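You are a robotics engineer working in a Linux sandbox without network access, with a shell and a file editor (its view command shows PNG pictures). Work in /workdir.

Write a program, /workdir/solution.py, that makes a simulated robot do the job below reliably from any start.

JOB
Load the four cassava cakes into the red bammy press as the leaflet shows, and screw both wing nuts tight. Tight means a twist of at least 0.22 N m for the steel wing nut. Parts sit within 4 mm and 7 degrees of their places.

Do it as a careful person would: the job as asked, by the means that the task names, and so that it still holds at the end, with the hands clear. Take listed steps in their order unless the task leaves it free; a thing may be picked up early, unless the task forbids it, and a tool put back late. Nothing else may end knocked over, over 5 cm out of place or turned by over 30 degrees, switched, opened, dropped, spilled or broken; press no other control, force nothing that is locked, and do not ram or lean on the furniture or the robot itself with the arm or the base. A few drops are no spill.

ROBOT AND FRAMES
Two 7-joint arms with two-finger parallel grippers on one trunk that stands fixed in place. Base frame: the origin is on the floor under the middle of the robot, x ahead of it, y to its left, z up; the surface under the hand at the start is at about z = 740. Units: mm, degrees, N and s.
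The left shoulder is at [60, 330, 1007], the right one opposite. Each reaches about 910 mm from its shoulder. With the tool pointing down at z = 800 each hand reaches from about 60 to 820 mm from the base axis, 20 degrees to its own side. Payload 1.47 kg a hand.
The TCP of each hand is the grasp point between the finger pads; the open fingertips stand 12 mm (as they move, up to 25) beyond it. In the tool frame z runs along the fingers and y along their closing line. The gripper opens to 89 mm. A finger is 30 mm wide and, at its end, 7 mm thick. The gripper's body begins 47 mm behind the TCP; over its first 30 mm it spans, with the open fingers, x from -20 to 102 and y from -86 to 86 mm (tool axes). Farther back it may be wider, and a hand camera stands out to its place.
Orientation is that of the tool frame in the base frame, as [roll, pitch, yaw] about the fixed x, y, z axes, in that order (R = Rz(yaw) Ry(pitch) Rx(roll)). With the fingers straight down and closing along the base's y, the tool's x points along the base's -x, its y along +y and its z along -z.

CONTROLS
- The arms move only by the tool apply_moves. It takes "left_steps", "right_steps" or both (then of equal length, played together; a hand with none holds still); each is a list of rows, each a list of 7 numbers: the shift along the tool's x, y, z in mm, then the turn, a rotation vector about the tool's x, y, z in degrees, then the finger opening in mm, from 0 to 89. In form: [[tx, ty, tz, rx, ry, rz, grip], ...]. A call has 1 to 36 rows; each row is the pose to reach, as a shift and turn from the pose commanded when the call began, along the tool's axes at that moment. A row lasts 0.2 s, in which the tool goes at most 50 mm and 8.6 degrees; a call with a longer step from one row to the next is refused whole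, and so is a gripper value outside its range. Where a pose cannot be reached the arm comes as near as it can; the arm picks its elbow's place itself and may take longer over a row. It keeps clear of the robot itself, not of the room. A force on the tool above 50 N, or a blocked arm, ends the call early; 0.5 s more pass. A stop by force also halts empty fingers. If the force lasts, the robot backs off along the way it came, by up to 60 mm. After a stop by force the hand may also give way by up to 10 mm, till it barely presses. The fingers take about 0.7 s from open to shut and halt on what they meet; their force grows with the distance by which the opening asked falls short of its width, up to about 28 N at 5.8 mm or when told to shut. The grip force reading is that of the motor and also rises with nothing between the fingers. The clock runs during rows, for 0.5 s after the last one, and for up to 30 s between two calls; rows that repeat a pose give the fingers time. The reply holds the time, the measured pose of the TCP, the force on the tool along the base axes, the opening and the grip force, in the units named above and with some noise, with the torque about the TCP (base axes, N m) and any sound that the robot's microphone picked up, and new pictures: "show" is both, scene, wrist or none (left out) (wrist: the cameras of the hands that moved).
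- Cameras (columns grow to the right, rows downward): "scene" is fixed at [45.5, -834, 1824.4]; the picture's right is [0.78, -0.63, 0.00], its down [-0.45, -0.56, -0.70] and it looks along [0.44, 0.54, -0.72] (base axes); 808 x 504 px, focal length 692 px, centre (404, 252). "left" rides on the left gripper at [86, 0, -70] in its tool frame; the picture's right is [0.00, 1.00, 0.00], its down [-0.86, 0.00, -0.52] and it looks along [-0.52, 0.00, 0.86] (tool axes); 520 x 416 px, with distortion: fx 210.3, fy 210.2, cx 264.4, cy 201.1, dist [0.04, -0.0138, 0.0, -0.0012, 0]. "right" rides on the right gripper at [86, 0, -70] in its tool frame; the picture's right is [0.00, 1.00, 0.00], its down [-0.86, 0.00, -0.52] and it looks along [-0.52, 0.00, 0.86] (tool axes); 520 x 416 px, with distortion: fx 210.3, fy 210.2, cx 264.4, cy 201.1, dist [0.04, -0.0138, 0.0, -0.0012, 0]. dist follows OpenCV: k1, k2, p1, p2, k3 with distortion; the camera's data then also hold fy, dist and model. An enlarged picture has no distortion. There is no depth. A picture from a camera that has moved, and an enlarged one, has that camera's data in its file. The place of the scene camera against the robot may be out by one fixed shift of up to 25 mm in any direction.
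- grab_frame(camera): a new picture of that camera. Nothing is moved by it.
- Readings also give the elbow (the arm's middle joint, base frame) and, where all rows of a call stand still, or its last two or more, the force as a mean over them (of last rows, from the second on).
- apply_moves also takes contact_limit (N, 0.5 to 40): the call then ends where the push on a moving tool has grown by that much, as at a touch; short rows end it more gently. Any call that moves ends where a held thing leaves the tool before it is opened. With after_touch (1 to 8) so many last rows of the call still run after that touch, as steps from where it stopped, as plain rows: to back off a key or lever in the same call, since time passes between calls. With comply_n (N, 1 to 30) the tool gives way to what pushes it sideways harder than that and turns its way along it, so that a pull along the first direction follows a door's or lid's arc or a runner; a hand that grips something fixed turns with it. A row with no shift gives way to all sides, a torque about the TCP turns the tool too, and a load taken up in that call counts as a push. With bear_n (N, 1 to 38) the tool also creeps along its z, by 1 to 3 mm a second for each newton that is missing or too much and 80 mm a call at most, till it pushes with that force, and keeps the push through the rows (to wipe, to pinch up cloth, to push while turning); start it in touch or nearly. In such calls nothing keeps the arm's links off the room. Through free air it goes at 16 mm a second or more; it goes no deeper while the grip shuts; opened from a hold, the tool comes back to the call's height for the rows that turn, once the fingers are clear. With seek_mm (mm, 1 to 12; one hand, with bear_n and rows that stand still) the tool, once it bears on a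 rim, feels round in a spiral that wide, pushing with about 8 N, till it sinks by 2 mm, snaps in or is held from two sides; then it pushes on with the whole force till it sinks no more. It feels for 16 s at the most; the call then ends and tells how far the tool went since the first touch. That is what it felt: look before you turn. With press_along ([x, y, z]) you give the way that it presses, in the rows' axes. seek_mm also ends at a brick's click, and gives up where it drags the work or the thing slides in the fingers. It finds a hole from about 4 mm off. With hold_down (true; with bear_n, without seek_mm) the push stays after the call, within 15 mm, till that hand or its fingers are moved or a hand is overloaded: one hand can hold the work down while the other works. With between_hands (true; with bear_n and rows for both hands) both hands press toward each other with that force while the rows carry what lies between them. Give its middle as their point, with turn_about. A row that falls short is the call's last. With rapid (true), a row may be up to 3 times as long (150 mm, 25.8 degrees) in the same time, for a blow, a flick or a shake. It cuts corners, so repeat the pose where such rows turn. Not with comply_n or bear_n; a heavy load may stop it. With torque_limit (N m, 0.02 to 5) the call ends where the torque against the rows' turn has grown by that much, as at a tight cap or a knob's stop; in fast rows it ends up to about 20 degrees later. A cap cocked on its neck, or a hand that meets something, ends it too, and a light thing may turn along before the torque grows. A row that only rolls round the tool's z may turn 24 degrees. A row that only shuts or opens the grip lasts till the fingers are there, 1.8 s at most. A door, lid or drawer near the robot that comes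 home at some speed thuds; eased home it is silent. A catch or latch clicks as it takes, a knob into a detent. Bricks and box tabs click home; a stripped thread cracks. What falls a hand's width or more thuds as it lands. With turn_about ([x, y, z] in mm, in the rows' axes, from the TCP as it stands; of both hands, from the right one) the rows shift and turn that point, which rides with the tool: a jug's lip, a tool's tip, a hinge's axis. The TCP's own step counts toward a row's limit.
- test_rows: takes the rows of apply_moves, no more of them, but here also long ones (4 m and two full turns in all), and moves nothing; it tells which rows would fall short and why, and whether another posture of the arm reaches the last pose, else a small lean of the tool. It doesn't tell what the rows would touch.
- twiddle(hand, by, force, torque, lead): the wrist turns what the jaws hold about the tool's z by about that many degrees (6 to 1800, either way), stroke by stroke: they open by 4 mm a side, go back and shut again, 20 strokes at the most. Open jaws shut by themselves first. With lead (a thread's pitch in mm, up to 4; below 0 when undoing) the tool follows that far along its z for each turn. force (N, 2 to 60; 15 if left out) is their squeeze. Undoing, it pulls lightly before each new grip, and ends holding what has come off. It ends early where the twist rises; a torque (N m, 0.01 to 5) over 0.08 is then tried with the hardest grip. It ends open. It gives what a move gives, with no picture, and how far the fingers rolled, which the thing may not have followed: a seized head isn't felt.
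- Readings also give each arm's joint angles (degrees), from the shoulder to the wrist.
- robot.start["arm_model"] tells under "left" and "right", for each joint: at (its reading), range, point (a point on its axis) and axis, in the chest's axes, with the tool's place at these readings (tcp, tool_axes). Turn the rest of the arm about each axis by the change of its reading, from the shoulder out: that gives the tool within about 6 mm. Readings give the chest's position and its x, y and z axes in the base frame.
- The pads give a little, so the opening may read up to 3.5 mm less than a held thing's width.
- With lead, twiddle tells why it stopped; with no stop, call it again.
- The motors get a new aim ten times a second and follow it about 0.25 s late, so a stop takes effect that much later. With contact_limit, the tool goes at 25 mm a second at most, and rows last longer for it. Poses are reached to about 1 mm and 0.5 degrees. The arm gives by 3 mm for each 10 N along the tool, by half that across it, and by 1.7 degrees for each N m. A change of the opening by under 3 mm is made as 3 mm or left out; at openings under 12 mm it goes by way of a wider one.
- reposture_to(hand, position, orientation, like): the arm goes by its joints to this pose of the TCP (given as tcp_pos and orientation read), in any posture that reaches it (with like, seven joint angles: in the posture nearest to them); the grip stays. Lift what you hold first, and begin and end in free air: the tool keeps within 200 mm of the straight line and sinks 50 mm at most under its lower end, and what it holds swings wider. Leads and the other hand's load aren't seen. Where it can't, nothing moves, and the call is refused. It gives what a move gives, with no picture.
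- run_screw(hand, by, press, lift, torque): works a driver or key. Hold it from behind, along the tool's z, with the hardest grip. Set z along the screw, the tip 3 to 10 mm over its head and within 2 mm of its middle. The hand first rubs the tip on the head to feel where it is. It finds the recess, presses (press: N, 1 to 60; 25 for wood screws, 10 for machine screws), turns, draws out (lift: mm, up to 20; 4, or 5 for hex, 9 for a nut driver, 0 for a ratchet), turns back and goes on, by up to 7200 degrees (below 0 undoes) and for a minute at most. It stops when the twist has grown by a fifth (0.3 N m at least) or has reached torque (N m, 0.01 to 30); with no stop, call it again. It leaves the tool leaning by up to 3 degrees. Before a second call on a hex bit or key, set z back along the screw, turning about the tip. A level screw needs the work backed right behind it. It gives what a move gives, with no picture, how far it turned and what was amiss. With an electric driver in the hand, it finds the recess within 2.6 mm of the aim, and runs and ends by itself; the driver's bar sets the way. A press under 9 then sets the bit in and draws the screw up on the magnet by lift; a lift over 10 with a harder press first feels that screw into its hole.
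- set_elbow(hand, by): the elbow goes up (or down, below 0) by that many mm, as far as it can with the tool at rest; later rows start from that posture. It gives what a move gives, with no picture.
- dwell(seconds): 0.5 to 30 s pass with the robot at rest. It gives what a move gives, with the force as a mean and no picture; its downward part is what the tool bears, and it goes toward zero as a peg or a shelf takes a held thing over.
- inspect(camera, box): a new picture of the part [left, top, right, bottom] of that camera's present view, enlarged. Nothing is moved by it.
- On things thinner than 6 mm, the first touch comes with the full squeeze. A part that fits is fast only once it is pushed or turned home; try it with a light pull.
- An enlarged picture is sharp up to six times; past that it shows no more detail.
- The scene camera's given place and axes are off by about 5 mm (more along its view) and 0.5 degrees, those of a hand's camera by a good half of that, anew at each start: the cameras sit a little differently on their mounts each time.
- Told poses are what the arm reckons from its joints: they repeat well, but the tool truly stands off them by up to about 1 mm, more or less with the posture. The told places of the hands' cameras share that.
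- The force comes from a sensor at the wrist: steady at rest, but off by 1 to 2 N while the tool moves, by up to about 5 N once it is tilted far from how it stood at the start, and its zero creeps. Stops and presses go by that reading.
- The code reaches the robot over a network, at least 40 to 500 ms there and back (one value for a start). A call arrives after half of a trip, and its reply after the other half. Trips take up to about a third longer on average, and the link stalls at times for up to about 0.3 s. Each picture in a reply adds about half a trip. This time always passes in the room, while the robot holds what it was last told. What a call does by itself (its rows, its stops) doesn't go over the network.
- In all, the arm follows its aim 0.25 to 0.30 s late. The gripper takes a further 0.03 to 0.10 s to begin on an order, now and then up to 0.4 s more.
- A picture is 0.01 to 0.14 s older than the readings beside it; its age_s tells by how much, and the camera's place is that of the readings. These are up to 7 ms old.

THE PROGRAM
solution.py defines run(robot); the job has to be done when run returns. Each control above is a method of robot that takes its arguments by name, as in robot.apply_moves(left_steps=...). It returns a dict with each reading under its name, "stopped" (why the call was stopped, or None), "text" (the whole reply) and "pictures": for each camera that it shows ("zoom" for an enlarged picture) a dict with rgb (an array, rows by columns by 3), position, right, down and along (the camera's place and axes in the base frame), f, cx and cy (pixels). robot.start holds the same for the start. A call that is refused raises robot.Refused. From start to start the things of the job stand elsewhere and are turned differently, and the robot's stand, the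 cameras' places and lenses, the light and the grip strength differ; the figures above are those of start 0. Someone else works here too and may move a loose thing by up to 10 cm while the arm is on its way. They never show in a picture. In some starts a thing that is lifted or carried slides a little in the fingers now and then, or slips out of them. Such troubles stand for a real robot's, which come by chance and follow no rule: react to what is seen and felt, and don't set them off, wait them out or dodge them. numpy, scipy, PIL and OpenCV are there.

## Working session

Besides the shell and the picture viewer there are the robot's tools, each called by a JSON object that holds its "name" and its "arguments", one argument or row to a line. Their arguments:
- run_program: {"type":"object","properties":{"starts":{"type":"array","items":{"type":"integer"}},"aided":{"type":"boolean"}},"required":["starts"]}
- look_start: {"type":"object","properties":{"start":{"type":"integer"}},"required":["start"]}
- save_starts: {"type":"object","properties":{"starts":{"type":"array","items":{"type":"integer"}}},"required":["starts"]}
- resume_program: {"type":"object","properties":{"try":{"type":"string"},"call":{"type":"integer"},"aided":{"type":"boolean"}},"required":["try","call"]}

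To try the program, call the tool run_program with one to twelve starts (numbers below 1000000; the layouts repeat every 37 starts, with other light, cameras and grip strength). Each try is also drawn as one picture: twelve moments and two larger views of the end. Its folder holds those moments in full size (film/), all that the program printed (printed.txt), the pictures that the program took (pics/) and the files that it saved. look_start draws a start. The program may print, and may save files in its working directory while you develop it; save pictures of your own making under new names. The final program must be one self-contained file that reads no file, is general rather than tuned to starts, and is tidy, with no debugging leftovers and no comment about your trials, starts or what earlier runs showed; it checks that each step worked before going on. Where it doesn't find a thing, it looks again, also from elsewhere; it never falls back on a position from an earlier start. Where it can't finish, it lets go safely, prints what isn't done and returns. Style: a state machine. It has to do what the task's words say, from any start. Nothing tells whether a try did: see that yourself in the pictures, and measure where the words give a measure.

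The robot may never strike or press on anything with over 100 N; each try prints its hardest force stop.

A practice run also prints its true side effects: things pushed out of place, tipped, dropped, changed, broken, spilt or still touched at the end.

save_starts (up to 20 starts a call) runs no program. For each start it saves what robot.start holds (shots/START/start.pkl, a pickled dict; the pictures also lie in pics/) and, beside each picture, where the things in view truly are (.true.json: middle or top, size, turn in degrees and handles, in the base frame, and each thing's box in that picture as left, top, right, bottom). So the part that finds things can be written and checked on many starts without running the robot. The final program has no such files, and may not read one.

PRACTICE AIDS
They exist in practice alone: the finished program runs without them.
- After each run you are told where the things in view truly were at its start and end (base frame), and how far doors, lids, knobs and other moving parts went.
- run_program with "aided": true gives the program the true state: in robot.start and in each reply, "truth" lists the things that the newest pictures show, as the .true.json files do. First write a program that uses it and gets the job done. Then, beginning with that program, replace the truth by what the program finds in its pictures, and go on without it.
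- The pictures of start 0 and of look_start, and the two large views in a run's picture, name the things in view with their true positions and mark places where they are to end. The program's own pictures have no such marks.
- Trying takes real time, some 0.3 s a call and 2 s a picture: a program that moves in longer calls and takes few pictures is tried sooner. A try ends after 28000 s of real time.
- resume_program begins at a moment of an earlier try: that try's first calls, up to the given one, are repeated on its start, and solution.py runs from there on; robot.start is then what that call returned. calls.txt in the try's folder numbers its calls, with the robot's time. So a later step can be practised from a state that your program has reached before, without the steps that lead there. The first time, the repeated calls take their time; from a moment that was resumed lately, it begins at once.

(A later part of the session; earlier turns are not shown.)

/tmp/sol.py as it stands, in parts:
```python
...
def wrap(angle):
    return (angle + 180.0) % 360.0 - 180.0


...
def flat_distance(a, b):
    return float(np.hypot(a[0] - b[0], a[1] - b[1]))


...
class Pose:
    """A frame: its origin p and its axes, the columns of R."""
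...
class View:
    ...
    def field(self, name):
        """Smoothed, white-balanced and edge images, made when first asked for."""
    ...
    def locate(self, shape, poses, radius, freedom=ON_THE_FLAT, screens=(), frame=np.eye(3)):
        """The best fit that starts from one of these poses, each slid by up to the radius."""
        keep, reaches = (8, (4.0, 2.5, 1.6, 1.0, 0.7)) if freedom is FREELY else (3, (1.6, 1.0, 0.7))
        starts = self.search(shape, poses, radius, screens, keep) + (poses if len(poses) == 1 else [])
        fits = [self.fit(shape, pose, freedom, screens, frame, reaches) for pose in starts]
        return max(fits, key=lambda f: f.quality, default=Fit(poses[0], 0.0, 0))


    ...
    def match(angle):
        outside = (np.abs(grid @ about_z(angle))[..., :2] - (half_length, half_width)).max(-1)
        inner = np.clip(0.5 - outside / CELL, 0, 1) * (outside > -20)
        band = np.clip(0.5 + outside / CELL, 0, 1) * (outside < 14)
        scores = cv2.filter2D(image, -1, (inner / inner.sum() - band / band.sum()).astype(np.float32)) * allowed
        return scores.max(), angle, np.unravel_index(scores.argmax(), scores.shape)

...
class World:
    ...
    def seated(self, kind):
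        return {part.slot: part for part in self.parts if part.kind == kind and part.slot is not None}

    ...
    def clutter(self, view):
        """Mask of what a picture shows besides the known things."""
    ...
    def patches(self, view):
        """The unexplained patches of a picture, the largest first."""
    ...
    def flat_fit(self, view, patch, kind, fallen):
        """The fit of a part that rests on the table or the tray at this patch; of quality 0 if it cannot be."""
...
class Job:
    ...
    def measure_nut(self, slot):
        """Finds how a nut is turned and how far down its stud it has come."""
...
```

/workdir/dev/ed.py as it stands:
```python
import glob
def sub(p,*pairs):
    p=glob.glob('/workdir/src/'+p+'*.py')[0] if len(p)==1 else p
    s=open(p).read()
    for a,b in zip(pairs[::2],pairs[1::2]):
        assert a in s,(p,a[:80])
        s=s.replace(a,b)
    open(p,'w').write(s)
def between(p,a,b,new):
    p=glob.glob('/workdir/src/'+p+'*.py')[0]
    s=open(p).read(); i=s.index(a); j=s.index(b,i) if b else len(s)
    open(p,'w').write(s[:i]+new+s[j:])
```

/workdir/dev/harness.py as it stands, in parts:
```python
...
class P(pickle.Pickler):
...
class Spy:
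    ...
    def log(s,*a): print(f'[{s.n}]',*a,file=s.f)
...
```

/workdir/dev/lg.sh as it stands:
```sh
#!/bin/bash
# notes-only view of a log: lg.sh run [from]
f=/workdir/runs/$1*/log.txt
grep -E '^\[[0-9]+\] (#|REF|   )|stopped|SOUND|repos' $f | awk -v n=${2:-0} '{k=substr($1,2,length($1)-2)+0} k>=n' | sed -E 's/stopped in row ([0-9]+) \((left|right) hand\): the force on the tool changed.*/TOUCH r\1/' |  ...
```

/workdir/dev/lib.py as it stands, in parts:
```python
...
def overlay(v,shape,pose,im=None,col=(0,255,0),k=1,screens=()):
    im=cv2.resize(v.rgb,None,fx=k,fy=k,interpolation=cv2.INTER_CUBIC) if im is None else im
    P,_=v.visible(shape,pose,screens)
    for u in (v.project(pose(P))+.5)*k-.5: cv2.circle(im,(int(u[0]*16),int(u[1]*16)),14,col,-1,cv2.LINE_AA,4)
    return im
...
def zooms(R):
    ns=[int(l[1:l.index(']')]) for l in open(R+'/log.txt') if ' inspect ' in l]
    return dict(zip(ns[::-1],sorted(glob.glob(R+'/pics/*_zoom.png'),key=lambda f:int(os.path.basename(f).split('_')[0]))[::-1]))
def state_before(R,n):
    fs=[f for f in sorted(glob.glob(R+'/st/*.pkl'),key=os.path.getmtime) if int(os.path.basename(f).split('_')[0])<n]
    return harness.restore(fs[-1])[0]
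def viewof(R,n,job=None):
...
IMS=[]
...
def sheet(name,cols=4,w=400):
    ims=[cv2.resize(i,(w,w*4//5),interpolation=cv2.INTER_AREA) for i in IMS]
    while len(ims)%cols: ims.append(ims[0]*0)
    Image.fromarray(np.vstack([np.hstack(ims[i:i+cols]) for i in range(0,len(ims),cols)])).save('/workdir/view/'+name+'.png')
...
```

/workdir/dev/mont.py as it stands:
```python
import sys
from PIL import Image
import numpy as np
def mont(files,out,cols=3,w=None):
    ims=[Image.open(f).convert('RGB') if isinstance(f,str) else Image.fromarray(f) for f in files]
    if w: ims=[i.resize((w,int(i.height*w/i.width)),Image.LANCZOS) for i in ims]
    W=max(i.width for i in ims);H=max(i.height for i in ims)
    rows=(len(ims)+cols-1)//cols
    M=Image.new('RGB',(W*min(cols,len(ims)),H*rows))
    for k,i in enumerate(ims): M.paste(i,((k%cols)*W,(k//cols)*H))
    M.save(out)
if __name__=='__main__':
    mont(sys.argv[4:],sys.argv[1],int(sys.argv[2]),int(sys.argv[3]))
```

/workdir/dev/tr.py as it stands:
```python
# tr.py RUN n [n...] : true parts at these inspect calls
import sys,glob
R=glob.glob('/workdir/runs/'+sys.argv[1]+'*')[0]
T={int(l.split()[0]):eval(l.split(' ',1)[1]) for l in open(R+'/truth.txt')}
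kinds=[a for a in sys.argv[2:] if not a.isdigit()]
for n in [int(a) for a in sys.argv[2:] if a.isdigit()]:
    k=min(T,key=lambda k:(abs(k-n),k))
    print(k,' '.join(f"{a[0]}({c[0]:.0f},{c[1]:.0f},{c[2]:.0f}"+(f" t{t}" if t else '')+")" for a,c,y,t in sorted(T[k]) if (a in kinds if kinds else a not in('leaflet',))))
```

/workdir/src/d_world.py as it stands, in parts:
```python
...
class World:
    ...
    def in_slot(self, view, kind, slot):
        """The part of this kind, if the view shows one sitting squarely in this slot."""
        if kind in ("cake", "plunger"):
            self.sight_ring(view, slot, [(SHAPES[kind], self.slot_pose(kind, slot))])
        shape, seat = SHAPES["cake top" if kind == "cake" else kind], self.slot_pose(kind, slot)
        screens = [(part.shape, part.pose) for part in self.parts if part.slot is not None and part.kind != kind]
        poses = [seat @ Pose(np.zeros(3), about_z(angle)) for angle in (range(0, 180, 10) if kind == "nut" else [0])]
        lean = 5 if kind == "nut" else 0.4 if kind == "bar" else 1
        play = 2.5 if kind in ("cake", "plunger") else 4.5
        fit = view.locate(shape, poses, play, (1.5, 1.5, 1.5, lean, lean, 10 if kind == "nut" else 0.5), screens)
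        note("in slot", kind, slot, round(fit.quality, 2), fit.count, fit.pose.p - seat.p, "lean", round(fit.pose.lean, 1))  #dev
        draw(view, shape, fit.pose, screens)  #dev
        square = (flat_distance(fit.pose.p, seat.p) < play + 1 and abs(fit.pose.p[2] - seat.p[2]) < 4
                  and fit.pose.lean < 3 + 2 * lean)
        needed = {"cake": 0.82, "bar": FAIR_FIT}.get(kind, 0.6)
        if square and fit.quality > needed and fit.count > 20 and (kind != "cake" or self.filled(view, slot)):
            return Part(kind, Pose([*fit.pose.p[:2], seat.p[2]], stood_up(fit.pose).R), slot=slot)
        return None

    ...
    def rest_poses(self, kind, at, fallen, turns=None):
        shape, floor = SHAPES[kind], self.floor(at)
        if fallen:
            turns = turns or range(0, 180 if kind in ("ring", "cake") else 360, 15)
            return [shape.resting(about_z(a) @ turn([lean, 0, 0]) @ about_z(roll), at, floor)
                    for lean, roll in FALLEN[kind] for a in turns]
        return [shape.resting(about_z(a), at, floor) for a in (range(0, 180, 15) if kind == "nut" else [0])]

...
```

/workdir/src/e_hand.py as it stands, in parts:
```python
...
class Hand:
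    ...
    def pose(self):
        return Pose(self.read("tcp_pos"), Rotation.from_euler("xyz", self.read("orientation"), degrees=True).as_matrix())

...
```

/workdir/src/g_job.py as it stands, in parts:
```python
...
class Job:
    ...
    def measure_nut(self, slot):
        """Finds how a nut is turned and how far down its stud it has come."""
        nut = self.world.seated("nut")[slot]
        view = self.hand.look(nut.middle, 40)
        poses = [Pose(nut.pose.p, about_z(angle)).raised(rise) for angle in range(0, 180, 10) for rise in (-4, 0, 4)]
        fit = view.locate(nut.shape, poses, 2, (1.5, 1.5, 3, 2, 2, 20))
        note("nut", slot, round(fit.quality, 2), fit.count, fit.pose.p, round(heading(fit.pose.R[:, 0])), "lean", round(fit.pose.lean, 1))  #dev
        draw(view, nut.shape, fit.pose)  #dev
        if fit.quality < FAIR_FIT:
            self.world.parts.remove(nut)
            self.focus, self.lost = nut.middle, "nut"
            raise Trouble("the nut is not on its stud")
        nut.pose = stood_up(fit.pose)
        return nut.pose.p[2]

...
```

```bash
cd /workdir && seg(){ awk -F'[][]' -v a=$2 -v b=$3 '$2>=a && $2<=b' runs/$1/log.txt | sed -E 's/ q \[[^]]*\]//' | cut -c1-${4:-170}; }; cat > dev/seg.sh <<'E'
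#!/bin/bash
awk -F'[][]' -v a=$2 -v b=$3 '$2>=a && $2<=b' /workdir/runs/$1/log.txt | sed -E 's/ q \[[^]]*\]//; s/stopped in row ([0-9]+) \((left|right) hand\): /r\1 /' | cut -c1-${4:-170}
E
chmod +x dev/seg.sh; dev/seg.sh 027_start78 404 410; echo ...; dev/seg.sh 027_start78 426 444; python dev/tr.py 027_start78 389 408 429 436 nut; grep -E '^(389|408|429|436|444) ' runs/027_start78/truth.txt | grep -oE "\('nut[^)]*\)"
```

```text
[404] r apply 1  t792 [628.0, -329.8, 869.2] [-180.0, 0.2, 80.4] F [0.4, 0.2, -0.3] op 9.0 16.8 17.7 
[405] r apply 36 {'torque_limit': 0.5} t798 [628.0, -329.6, 869.0] [-179.8, 0.1, -48.4] F [0.8, 1.1, -0.2] op 9.0 16.8 17.6 r28 the torque grew by the amount asked; the c
[406] r apply 1  t799 [628.1, -329.6, 869.0] [-179.8, 0.1, -48.4] F [-0.1, -0.1, -0.3] op 52.0 51.9 0.0 
[406] # turned 579 of 1382 True
[407] r apply 6  t801 [627.6, -329.6, 914.5] [-179.8, 0.1, -48.4] F [-0.1, -0.1, -0.4] op 52.0 51.9 0.1 
[408] r inspect [197, 157, 327, 261]
[408] # nut 0 0.89 136 [ 627.32 -329.32  838.21] 154 lean 0.3
[408] == tighten real 871
[409] r apply 24  t807 [628.3, -25.0, 916.0] [179.8, 0.0, 90.1] F [-0.1, -0.2, -0.3] op 52.0 51.9 0.0 
[410] r inspect [197, 159, 327, 263]
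[410] # nut 1 0.89 147 [627.3  -24.06 840.72] 90 lean 0.2
...
[426] r apply 6  t852 [627.4, -23.3, 914.8] [-179.8, 0.1, -44.6] F [-0.3, 0.2, -0.4] op 52.0 52.3 0.0 
[427] r inspect [198, 157, 328, 261]
[427] # nut 1 0.91 135 [627.41 -23.73 839.39] 160 lean 0.4
[427] == tighten real 957
[428] r apply 12  t855 [627.7, -329.3, 912.8] [-179.8, 0.0, -26.4] F [-0.2, -0.2, -0.4] op 52.0 52.3 0.1 
[429] r inspect [198, 159, 328, 263]
[429] # nut 0 0.61 143 [ 627.64 -329.46  839.3 ] 88 lean 0.4
[430] r apply 11  t858 [628.1, -329.3, 893.6] [179.9, -0.1, -91.6] F [-0.2, -0.1, -0.2] op 52.0 52.3 0.1 
[431] r apply 9 {'contact_limit': 5} t860 [627.6, -330.1, 869.7] [179.9, -0.1, -91.5] F [0.1, 0.0, -0.1] op 52.0 52.3 0.0 
[432] r apply 1  t862 [628.0, -330.0, 869.6] [180.0, -0.1, -91.4] F [1.5, -0.1, 0.0] op 9.0 37.8 23.2 
[432] # TROUBLE the fingers missed the nut
[432] == recover real 965
[433] r apply 1  t863 [628.0, -330.0, 869.5] [-179.9, -0.1, -91.2] F [-0.1, -0.3, -0.4] op 49.8 49.5 0.1 
[434] r apply 8  t865 [627.6, -330.2, 939.5] [-179.9, -0.1, -91.2] F [-0.3, -0.1, -0.2] op 49.8 49.5 0.1 
[434] == choose real 968
[434] == screw real 968
[434] == tighten real 968
[435] r apply 24  t871 [627.6, -328.8, 918.9] [-179.7, 0.2, 56.3] F [-0.2, 0.0, -0.2] op 52.0 52.3 0.0 
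[436] r apply 6  t872 [627.8, -329.6, 914.7] [179.8, -0.3, 88.1] F [0.2, -0.1, -0.2] op 52.0 52.3 0.1 
[437] r inspect [196, 158, 326, 262]
[437] # nut 0 0.95 143 [ 627.62 -330.    839.12] 155 lean 1.0
[438] r apply 11  t876 [627.2, -330.1, 893.6] [-179.9, 0.1, 155.0] F [-0.2, 0.0, -0.2] op 52.0 52.3 0.2 
[439] r apply 9 {'contact_limit': 5} t878 [627.7, -330.0, 868.7] [-179.9, 0.0, 154.9] F [-0.2, 0.3, 0.0] op 52.0 52.3 0.0 
[440] r apply 1  t879 [628.1, -329.0, 868.7] [-180.0, 0.1, 155.0] F [1.4, 2.4, -0.3] op 9.0 17.9 18.2 
[441] r apply 36 {'torque_limit': 0.5} t881 [628.3, -329.2, 868.7] [180.0, -0.1, 122.3] F [0.0, 1.6, -0.5] op 9.0 17.6 16.2 r6 the torque grew by the amount asked; the co
[442] r apply 1  t882 [628.3, -329.3, 868.7] [-180.0, -0.1, 121.8] F [-0.2, 0.3, -0.4] op 52.0 51.5 0.1 
[442] # turned 33 of 900 True
[443] r apply 6  t884 [627.5, -329.2, 914.1] [179.9, -0.1, 121.8] F [0.0, -0.1, -0.4] op 52.0 51.5 0.1 
[444] r inspect [196, 159, 326, 263]
[444] # nut 0 0.93 136 [ 627.56 -329.7   839.22] 146 lean 0.4
[444] == review real 988
389 n(628,-330,853) n(628,-24,853)
408 n(628,-330,851) n(628,-24,853)
429 n(628,-330,851) n(628,-24,852)
437 n(628,-330,851) n(628,-24,852)
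('nut', [628.0, -24.0, 853.0], -90.0, 0)
('nut', [628.0, -330.0, 853.0], 155.0, 0)
('nut', [628.0, -24.0, 853.0], -90.0, 0)
('nut', [628.0, -330.0, 851.0], -26.0, 0)
('nut', [628.0, -24.0, 852.0], 160.0, 0)
('nut', [628.0, -330.0, 851.0], -25.0, 0)
('nut', [628.0, -24.0, 852.0], 160.0, 0)
('nut', [628.0, -330.0, 851.0], -34.0, 0)
```

```bash
cd /workdir && python - <<'E'
from PIL import Image
import glob
fs=[f'runs/027_start78/dbg/{n}.jpg' for n in (389,408,429,436)]+['runs/027_start79/dbg/356.jpg','runs/027_start82/dbg/391.jpg']
import os
ims=[Image.open(f).resize((500,400)) for f in fs if os.path.exists(f)]
W=Image.new('RGB',(1500,800))
for i,m in enumerate(ims): W.paste(m,(i%3*500,i//3*400))
W.save('view/n78.png'); print([os.path.exists(f) for f in fs])
E
```

```text
[True, True, True, False, True, True]
```

View /workdir/view/n78.png

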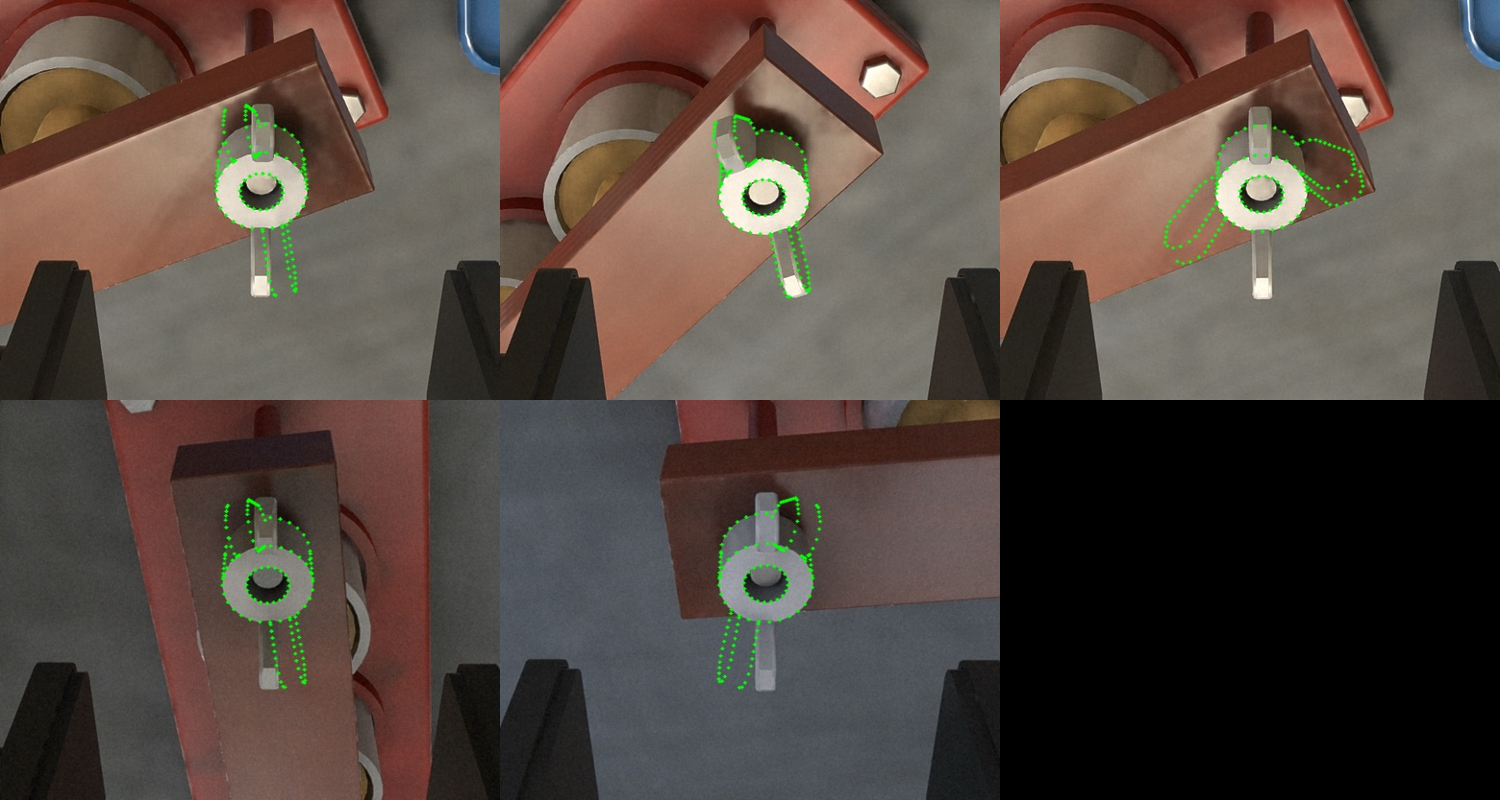

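```bash
cd /workdir && python - <<'E'
import sys; sys.path.insert(0,'dev')
from ed import *
sub('g','for angle in range(0, 180, 10) for rise in (-4, 0, 4)]','for angle in range(0, 180, 4) for rise in (-4, -2, 0, 2, 4)]')
sub('d','(range(0, 180, 10) if kind == "nut" else [0])]\n        lean = 5','(range(0, 180, 4) if kind == "nut" else [0])]\n        lean = 5',
 'for a in (range(0, 180, 15) if kind == "nut" else [0])]','for a in (range(0, 180, 6) if kind == "nut" else [0])]')
E
cat > /tmp/t11.py <<'E'
import sys; sys.path.insert(0,'/workdir/dev')
from lib import *
import lib,re
from multiprocessing import Pool
def one(R):
    out=[]
    T={int(l.split()[0]):eval(l.split(' ',1)[1]) for l in open(R+'/truth.txt')}
    for l in open(R+'/log.txt'):
        m=re.match(r'\[(\d+)\] # nut (\d) (\S+) \d+ \[(.*?)\]',l)
        if not m: continue
        n,slot=int(m[1]),int(m[2]); job=state_before(R,n); v=viewof(R,n,job); p=np.array(m[4].split(),float)
        nut=job.world.seated('nut')[slot]; nut.pose=Pose([*nut.pose.p[:2],p[2]+np.random.uniform(-3,3)])
        job.hand=type('H',(),{'look':lambda s,*a:v})(); q=[]
        lib.note=lambda *a:q.append(a); t=time.time()
        job.measure_nut(slot)
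        c,y=min([(c,y) for a,c,y,t in T[n] if a=='nut'],key=lambda e:flat_distance(e[0],p))
        out.append(f"{float(m[3]):.2f}>{q[0][2]:.2f}({wrap(2*(q[0][5]-y))/2:.0f},{q[0][4][2]+11.5-c[2]:+.1f})")
    return R[-3:]+' '+' '.join(out)+f' {time.time()-t:.1f}s'
with Pool(6) as P:
    for r in P.map(one,sorted(glob.glob('runs/027*'))): print(r)
E
nproc; python /tmp/t11.py
```

```text
2
112 0.91>0.91(0,-0.6) 0.90>0.92(-1,-0.9) 0.92>0.92(1,-0.5) 0.89>0.89(0,-1.1) 0.90>0.90(0,-0.8) 0.91>0.92(0,-0.4) 0.84>0.85(0,-0.9) 0.92>0.93(0,-0.9) 0.90>0.90(0,-0.7) 0.92>0.92(0,-0.1) 1.1s
t74 0.90>0.90(0,-0.8) 0.91>0.91(0,-1.0) 0.91>0.91(0,+0.2) 0.87>0.89(0,-1.1) 0.91>0.91(0,-0.6) 0.90>0.89(-1,-1.3) 0.85>0.85(0,-0.1) 0.89>0.90(-1,-1.0) 0.88>0.89(0,-1.2) 0.92>0.93(-1,-0.4) 0.9s
t78 0.93>0.91(0,-0.9) 0.88>0.88(0,-1.0) 0.90>0.91(0,-0.8) 0.84>0.86(0,-2.2) 0.61>0.91(0,-0.9) 0.89>0.88(0,-1.8) 0.89>0.88(0,-0.8) 0.91>0.91(0,-0.8) 0.61>0.88(-1,-0.5) 0.95>0.96(0,-0.4) 0.93>0.94(0,+0.2) 0.9s
t79 0.91>0.90(0,-1.3) 0.94>0.94(0,-0.9) 0.90>0.91(0,-0.3) 0.62>0.88(0,-1.6) 0.91>0.92(0,-0.8) 0.92>0.91(0,-1.6) 0.91>0.92(0,-0.2) 0.92>0.93(0,-1.2) 0.8s
t81 0.92>0.93(-1,+0.1) 0.93>0.93(-1,-0.7) 0.86>0.88(0,-1.0) 0.93>0.91(0,-0.0) 0.90>0.91(0,+0.8) 0.93>0.93(0,+0.0) 0.92>0.93(-1,-0.8) 0.94>0.93(0,-0.7) 0.96>0.96(-1,-0.2) 0.93>0.94(-1,+0.2) 0.8s
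t82 0.90>0.90(0,-0.8) 0.90>0.90(0,-0.2) 0.96>0.96(0,-1.0) 0.84>0.84(0,-1.6) 0.59>0.88(0,-1.4) 0.91>0.91(0,-1.0) 0.90>0.91(0,-0.2) 0.92>0.92(-1,-1.0) 0.87>0.88(0,-0.6) 0.93>0.93(0,-0.2) 0.8s
t83 0.88>0.89(0,-0.0) 0.88>0.88(0,-0.3) 0.93>0.92(0,-0.8) 0.88>0.89(1,-0.6) 0.86>0.86(1,-0.9) 0.94>0.93(0,-0.1) 0.90>0.91(0,-0.1) 0.91>0.91(0,-0.2) 0.89>0.89(0,-1.0) 0.91>0.92(0,-0.5) 1.1s
t84 0.93>0.92(0,-0.4) 0.90>0.90(0,-1.9) 0.94>0.94(0,-1.6) 0.93>0.93(0,-0.9) 0.87>0.88(0,-0.2) 0.94>0.95(0,-0.3) 0.92>0.93(0,-0.4) 0.91>0.91(0,-1.7) 0.93>0.93(0,-0.8) 0.93>0.94(0,-0.8) 0.6s
t85 0.90>0.91(0,-0.4) 0.91>0.91(-1,-0.1) 0.87>0.87(-1,-0.3) 0.87>0.87(0,-0.4) 0.86>0.86(-1,-1.5) 0.89>0.89(-1,-0.3) 0.90>0.89(-1,-0.7) 0.91>0.91(0,+0.6) 0.88>0.88(-1,-0.5) 0.89>0.90(-1,-0.9) 0.8s
t86 0.89>0.90(-1,-0.6) 0.86>0.84(-1,-0.3) 0.93>0.93(0,-0.5) 0.91>0.91(0,-0.5) 0.87>0.86(0,-0.6) 0.91>0.91(0,-1.5) 0.86>0.86(-1,+0.1) 0.90>0.90(-1,-0.2) 0.88>0.89(0,-1.0) 0.89>0.90(0,-0.9) 0.6s
t89 0.88>0.88(0,+0.6) 0.91>0.91(0,-0.4) 0.88>0.87(0,-0.9) 0.89>0.89(0,-0.6) 0.86>0.87(0,+0.0) 0.93>0.91(0,-1.0) 0.86>0.86(0,-0.1) 0.88>0.90(0,-0.7) 1.1s
t93 0.88>0.88(0,-1.1) 0.85>0.83(0,-0.8) 0.97>0.97(0,-1.2) 0.92>0.93(0,-0.4) 0.90>0.91(0,-1.3) 0.91>0.91(0,-0.5) 0.91>0.91(0,-0.0) 0.87>0.87(0,-1.1) 0.89>0.89(0,-0.8) 0.91>0.93(0,-1.1) 0.5s
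```

```bash
cd /workdir && dev/seg.sh 027_start112 145 156 200; python dev/tr.py 027_start112 147 155 157 159 182 cake;  dev/seg.sh 027_start89 174 184 200;  python dev/tr.py 027_start89 176 184 186 188 208 cake; dev/lg.sh 027_start89 0 220 | grep -E 'missing|propped|move ring|pick shift' | head -40
```

```text
[145] r inspect [198, 131, 328, 235]
[145] # target 0.91 185 [-0.19 -0.27  0.33]
[145] # in slot cake 1 1.0 39 [ 1.06  0.17 -0.07] lean 0.2
[145] == choose real 389
[145] # move cake right 2 16 [ 643.18 -540.12  755.  ] 0 tilt 0 0
[145] == fetch real 389
[146] r apply 17  t307 [643.3, -540.4, 845.1] [180.0, -0.2, 69.8] F [-0.1, -0.3, -0.4] op 56.0 55.8 0.1 
[147] r inspect [122, 81, 402, 305]
[147] # pick shift [-0.06 -0.3   0.  ] [-0.  0. -0.] gap 10.1
[148] r apply 3  t309 [643.2, -539.9, 820.3] [180.0, -0.1, 69.9] F [-0.3, -0.3, -0.1] op 56.0 55.8 0.0 
[149] r apply 11 {'contact_limit': 6} t312 [642.7, -540.4, 776.4] [180.0, -0.1, 70.4] F [-0.1, -0.2, 0.0] op 56.0 55.8 0.1 
[150] r apply 3  t313 [642.7, -540.8, 776.5] [179.9, 0.1, 70.3] F [-0.2, -0.5, -0.2] op 37.0 36.7 0.1 
[150] == carry real 396
[151] r apply 23  t319 [664.4, -107.9, 854.4] [-179.6, 0.0, 110.1] F [-0.3, -0.3, -0.1] op 37.0 36.7 0.0 
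[151] == set_in real 399
[151] # TROUBLE the cake has left the fingers
[151] == recover real 399
[152] r apply 1  t320 [664.4, -108.1, 854.4] [-179.6, 0.0, 110.1] F [-0.3, -0.4, -0.3] op 49.0 49.0 0.0 
[153] r apply 8  t322 [664.0, -108.3, 925.1] [-179.7, -0.1, 110.1] F [-0.2, -0.5, -0.4] op 49.0 49.0 0.1 
[153] == search real 401
[154] r apply 4  t324 [665.2, -114.7, 905.3] [-180.0, 0.1, 100.2] F [-0.1, -0.1, 0.0] op 89.0 88.7 0.0 
[155] r inspect [117, 46, 407, 278]
[155] # target 0.85 183 [-0.05 -0.22 -0.03]
[155] # in slot cake 2 0.32 37 [-0.03  2.26 -0.25] lean 0.1
[155] # missing ['cake']
[156] r apply 12  t327 [638.9, -98.5, 1000.7] [179.7, 0.2, 160.3] F [-0.1, -0.3, -0.5] op 89.0 88.7 0.0 
147 c(643,-540,755) c(663,-240,771) c(664,-44,771) c(665,-174,771)
155 c(652,-470,755) c(663,-240,771) c(664,-44,771) c(665,-174,771)
157 c(652,-470,755) c(663,-240,771) c(664,-44,771) c(665,-174,771)
159 c(652,-470,755) c(663,-240,771) c(664,-44,771) c(665,-174,771)
182 c(652,-470,755) c(663,-240,771) c(664,-44,771) c(665,-174,771)
[174] r inspect [196, 130, 326, 234]
[174] # target 0.9 184 [0.17 0.36 0.44]
[174] # in slot cake 0 1.0 45 [ 0.63 -1.58 -0.06] lean 0.2
[174] == choose real 521
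[174] # move cake right 2 16 [ 636.35 -696.3   755.  ] 0 tilt 5 5
[174] == fetch real 521
[175] r apply 16  t424 [636.8, -694.9, 847.4] [-179.9, 5.0, 70.3] F [-0.5, 0.0, -0.1] op 56.0 55.7 0.0 
[176] r inspect [122, 73, 402, 297]
[176] # pick shift [-0.26 -0.14  0.  ] [-0.  0.  0.] gap 7.8
[177] r apply 3  t427 [636.5, -694.8, 820.4] [180.0, 5.0, 69.8] F [-0.5, 0.0, 0.0] op 56.0 55.7 0.0 
[178] r apply 11 {'contact_limit': 6} t430 [636.7, -694.5, 778.4] [180.0, 5.0, 69.8] F [-0.4, -0.2, 0.0] op 56.0 55.7 0.1 
[179] r apply 3  t431 [636.5, -694.8, 778.3] [180.0, 5.0, 69.8] F [-0.7, -0.1, 0.0] op 37.0 36.7 0.1 
[179] == carry real 531
[180] r apply 22  t437 [592.1, -250.6, 856.8] [-179.9, 5.1, 110.1] F [-0.6, -0.1, 0.1] op 37.0 36.7 0.1 
[180] == set_in real 534
[180] # TROUBLE the cake has left the fingers
[180] == recover real 534
[181] r apply 1  t438 [592.2, -250.9, 856.7] [-179.9, 5.0, 110.1] F [-0.7, -0.1, -0.1] op 49.0 48.7 0.1 
[182] r apply 8  t440 [592.3, -250.4, 926.5] [-180.0, 5.0, 110.1] F [-0.4, 0.0, -0.1] op 49.0 48.7 0.1 
[182] == search real 536
[183] r apply 3  t442 [594.9, -259.7, 906.3] [-179.8, 0.0, 108.1] F [-0.6, -0.1, -0.1] op 89.0 88.8 0.0 
[184] r inspect [118, 46, 408, 278]
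[184] # target 0.84 183 [-1.08  0.06  0.28]
[184] # in slot cake 2 0.37 43 [1.07 0.69 0.12] lean 0.1
[184] # missing ['cake']
176 c(593,-317,771) c(594,-383,771) c(594,-183,771) c(637,-695,755)
184 c(593,-317,771) c(594,-383,771) c(594,-183,771) c(628,-598,755)
186 c(593,-317,771) c(594,-383,771) c(594,-183,771) c(628,-598,755)
188 c(593,-317,771) c(594,-383,771) c(594,-183,771) c(628,-598,755)
208 c(593,-317,771) c(594,-383,771) c(594,-183,771) c(628,-598,755)
[34] # propped ring 744.0 0.78 198 [596.5  241.75 807.25] 71 gap 30.0
[34] # propped ring 744.0 0.74 203 [638.83 199.91 806.25] 71 gap 30.0
[34] # propped ring 744.0 0.62 151 [543.71 268.37 750.29] 71 gap -19.6
[34] # propped ring 744.0 0.46 170 [ 653.66 -122.63  771.45] 60 gap -6.9
[34] # propped ring 763.0 0.43 175 [ 651.65 -118.71  774.72] 60 gap -7.4
[34] # missing [] b[ 445 -276]0 r[601  29]0 r[525  73]0 p[700  71]0 r[690 -89]0 p[529 -80]0 n[ 658 -166]88 c[ 597 -589]0 c[ 670 -625]0 p[ 662 -390]0 p[ 722 -343]0 n[ 680 -468]0 c[ 563 -663]0 c[ 635 -697]0 r[866  -3]81
[34] # move ring right 0 13 [689.71 -88.93 758.  ] 0 tilt 0 0
[37] # pick shift [1.06 1.1  0.  ] [0. 0. 0.] gap 9.6
[49] # move ring right 3 13 [600.54  29.33 758.  ] 0 tilt 0 0
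[51] # pick shift [1.85 1.29 0.  ] [ 0.  0. -0.] gap 12.0
[62] # move ring right 1 13 [527.42  74.03 758.  ] 0 tilt 0 0
[64] # pick shift [-0.18  0.4   0.  ] [0. 0. 0.] gap 12.0
[101] # propped ring 744.0 0.66 199 [543.4  317.25 760.33] 88 gap -5.8
[101] # missing [] p[698  65]0 p[529 -81]0 n[ 655 -170]91 c[ 597 -591]0 c[ 669 -625]0 p[ 662 -392]0 p[ 722 -346]0 n[ 681 -470]0 c[ 563 -663]0 c[ 635 -697]0 b[ 445 -277]0 r[652 213]82
[101] # move ring left None 35 [652.29 213.12 765.51] 82 tilt 10 58
[105] # pick shift [0 0 0] False
[107] # propped ring 744.0 0.55 187 [542.37 280.64 754.18] 69 gap -15.9
[107] # propped ring 744.0 0.0 87 [776.2  132.86 762.69] 23 gap -3.9
[107] # missing ['ring']
[109] # missing []
[109] # move ring left None 37 [591.08 298.84 765.51] 92 tilt 30 58
[111] # pick shift [0 0 0] False
[113] # missing ['ring']
[115] # propped ring 744.0 0.73 187 [582.56 315.7  804.09] 73 gap 30.0
[115] # propped ring 744.0 0.32 196 [702.61  98.67 763.16] 49 gap -7.9
[115] # propped ring 763.0 0.28 187 [683.3  136.13 790.44] 22 gap 23.0
[115] # missing []
[115] # move ring left None 23 [778.75 129.91 765.5 ] 90 tilt 20 20
[117] # pick shift [0 0 0] False
[117] # move ring left 2 28 [792.67 120.28 758.  ] 0 tilt 20 20
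[119] # pick shift [-0.35  0.16  0.  ] [-0. -0.  0.] gap 12.0
[132] # pick shift [0.82 0.54 0.  ] [0. 0. 0.] gap 10.1
[147] # pick shift [-0.05  0.2   0.  ] [-0.  0.  0.] gap 8.0
[161] # pick shift [-0.07  0.15  0.  ] [-0.  0.  0.] gap 7.5
[176] # pick shift [-0.26 -0.14  0.  ] [-0.  0.  0.] gap 7.8
[184] # missing ['cake']
[186] # propped cake 744.0 0.0 36 [ 444.33 -257.89  748.71] 48 gap -13.3
[186] # propped cake 763.0 0.6 139 [ 492.69 -216.65  817.72] 54 gap 30.0
[186] # propped cake 744.0 0.0 63 [ 628.77 -592.38  759.21] 57 gap -3.5
[186] # propped cake 763.0 0.0 95 [ 643.67 -554.94  780.44] 50 gap 6.2
```

```bash
cd /workdir && grep -hE "op 37.0" runs/027*/log.txt | grep -E 'apply 3 ' | grep -oE 'op 37.0 \S+ \S+' | sort | uniq -c | sort -k5 -n | awk '{print $1"x",$4,$5}' | tr '\n' ';'; cat > /tmp/t12.py <<'E'
import sys; sys.path.insert(0,'/workdir/dev')
from lib import *
R='runs/027_start89'; Z=zooms(R)
ns=sorted(Z)[:4]+[105,107,109,111,113,115,117]
job=state_before(R,36)
for n in ns:
    if n in Z:
        v=viewof(R,n,job); im=overlay(v,SHAPES['ring'],Pose([792,121,740])); cv2.putText(im,str(n),(20,60),0,2,(255,255,0),3); IMS.append(im)
sheet('r89',4,450)
E
python /tmp/t12.py
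```

```text
2x 36.7 0.1;1x 38.2 2.0;1x 37.8 2.1;1x 38.0 2.1;1x 38.2 2.1;1x 38.0 2.2;1x 37.6 2.3;1x 37.7 2.3;2x 38.0 2.3;1x 38.0 2.4;1x 38.1 2.4;1x 37.9 2.5;1x 38.1 2.5;1x 38.2 2.5;2x 38.0 2.5;1x 38.0 2.6;1x 38.1 2.6;1x 37.9 2.7;4x 38.1 2.7;5x 38.1 2.8;1x 37.6 2.9;1x 38.0 2.9;1x 38.4 2.9;2x 37.9 2.9;1x 37.2 3.0;2x 38.1 3.0;1x 37.9 3.1;1x 38.0 3.1;1x 37.2 3.2;1x 37.7 3.2;1x 37.9 3.2;1x 38.1 3.2;1x 38.4 3.3;1x 37.9 3.4;1x 37.9 3.5;1x 38.1 3.9;1x 38.9 5.2;1x 38.4 6.2;
```

View /workdir/view/r89.png

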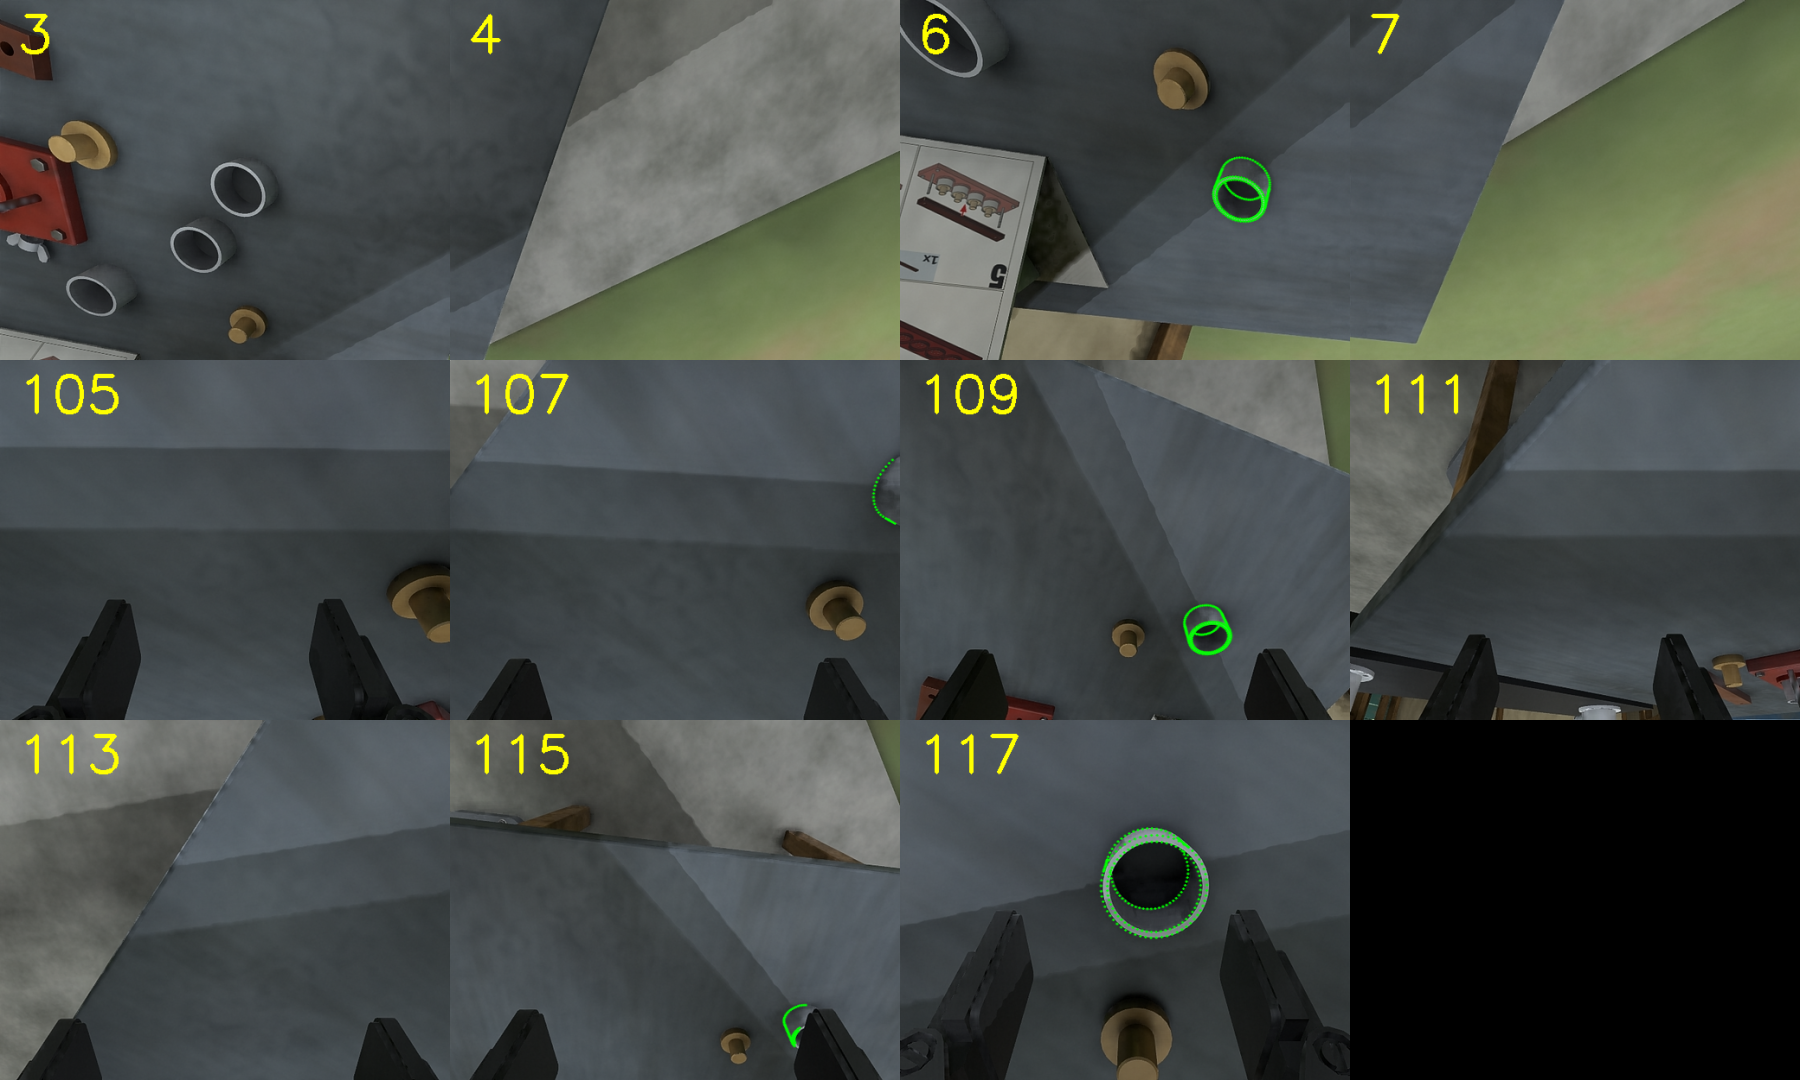

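```bash
cd /workdir && grep -nE "op 37.0 3[0-9.]+ ([4-9]\.|3\.[5-9])" runs/027*/log.txt | sed -E 's/ q \[[^]]*\]//' | cut -c1-190; cat > /tmp/t13.py <<'E'
import sys; sys.path.insert(0,'/workdir/dev')
from lib import *
R='runs/027_start89'; Z=zooms(R)
for n,s in ((6,36),(109,109),(115,115)):
    job=state_before(R,s); w=job.world; v=viewof(R,n,job)
    w.parts=[p for p in w.parts if not(p.kind=='ring' and not p.upright)]
    print(n,'floor',v.field('floor'))
    im=v.rgb.copy(); im[w.clutter(v)]=(255,0,0); IMS.append(im)
    for p in w.patches(v)[:8]:
        print('  ',p.at.round(),round(p.size),round(p.area),[ (round(f.quality,2),f.count,f.pose.p[:2].round()) for f in (w.flat_fit(v,p,'ring',fl) for fl in (False,True))])
    print(v.locate(SHAPES['ring'],[Pose([792,121,740])],6,SLIDING)[1:])
sheet('r89',3,600)
E
python /tmp/t13.py
```

```text
runs/027_start74/log.txt:247:[148] r apply 17 {'contact_limit': 2.5} t323 [592.7, -167.5, 821.8] [179.7, -0.6, 119.8] F [-0.9, 0.6, -0.3] op 37.0 37.7 3.5 
runs/027_start83/log.txt:168:[108] r apply 15 {'contact_limit': 2.5} t273 [628.1, -206.0, 822.8] [179.6, -0.1, 100.2] F [0.2, 0.3, 0.2] op 37.0 37.6 3.6 
runs/027_start83/log.txt:185:[116] r apply 3  t290 [648.2, -393.3, 777.0] [179.9, 0.0, 69.9] F [0.3, 0.1, 0.9] op 37.0 38.9 5.2 stopped in row 3 (right hand): the held thing left the tool; t
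runs/027_start83/log.txt:242:[147] r apply 3  t355 [681.6, -466.3, 778.4] [179.7, 0.3, 70.4] F [-0.1, 0.7, 3.0] op 37.0 37.9 3.5 
runs/027_start86/log.txt:180:[111] r apply 3  t259 [603.4, -535.9, 776.2] [-179.9, 0.0, 69.9] F [-0.2, 0.2, 0.2] op 37.0 38.4 6.2 stopped in row 3 (right hand): the held thing left the tool;
runs/027_start86/log.txt:189:[116] r apply 2  t268 [592.2, -245.9, 831.2] [179.7, -0.2, 99.8] F [-0.2, 0.2, -0.3] op 37.0 37.6 3.7 
runs/027_start86/log.txt:220:[134] r apply 2  t301 [593.4, -115.0, 834.1] [-179.6, -0.2, 109.7] F [-0.2, 0.5, -0.3] op 37.0 36.8 3.5 
runs/027_start89/log.txt:373:[213] r apply 3  t517 [627.2, -599.2, 777.8] [-180.0, 0.2, 90.2] F [-0.6, 0.2, 1.2] op 37.0 38.1 3.9 
runs/027_start89/log.txt:375:[214] r apply 21  t522 [593.4, -252.8, 856.0] [179.7, 0.0, 119.8] F [-0.5, 0.2, -0.1] op 37.0 38.1 3.5 
6 floor 1.6624110817909241
   [813.  25. 758.] 60 180 [(np.float64(0.14), 207, array([793.,  73.])), (np.float64(0.58), 204, array([853., -16.]))]
   [883. -42. 758.] 18 83 [(np.float64(0.18), 198, array([890., -24.])), (np.float64(0.28), 188, array([886., -49.]))]
   [656. 183. 758.] 27 73 [(np.float64(0.1), 155, array([677., 189.])), (np.float64(0.27), 169, array([668., 173.]))]
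   [709.  91. 758.] 17 68 [(np.float64(0.0), 184, array([692.,  78.])), (np.float64(0.27), 157, array([706.,  93.]))]
(0.9086538461538461, 208)
109 floor 1.5327137231826784
   [558. 290. 758.] 37 194 [(np.float64(0.0), 184, array([575., 310.])), (np.float64(0.65), 187, array([578., 286.]))]
   [854.  -5. 758.] 42 151 [(np.float64(0.23), 196, array([852.,  29.])), (np.float64(0.61), 189, array([845.,  21.]))]
   [660. 189. 758.] 30 82 [(np.float64(0.19), 211, array([671., 210.])), (np.float64(0.7), 187, array([662., 203.]))]
   [712. 105. 758.] 9 32 [(np.float64(0.26), 174, array([697.,  97.])), (np.float64(0.0), 188, array([693.,  72.]))]
(0.8774509803921569, 204)
115 floor 1.756044352054596
   [559. 293. 758.] 33 135 [(np.float64(0.0), 205, array([572., 319.])), (np.float64(0.0), 188, array([554., 344.]))]
   [710. 109. 758.] 14 46 [(np.float64(0.22), 178, array([695., 103.])), (np.float64(0.0), 183, array([698., 100.]))]
   [760. 131. 758.] 12 43 [(np.float64(0.29), 159, array([756., 151.])), (np.float64(0.58), 126, array([764., 120.]))]
(0.9166666666666666, 60)
```

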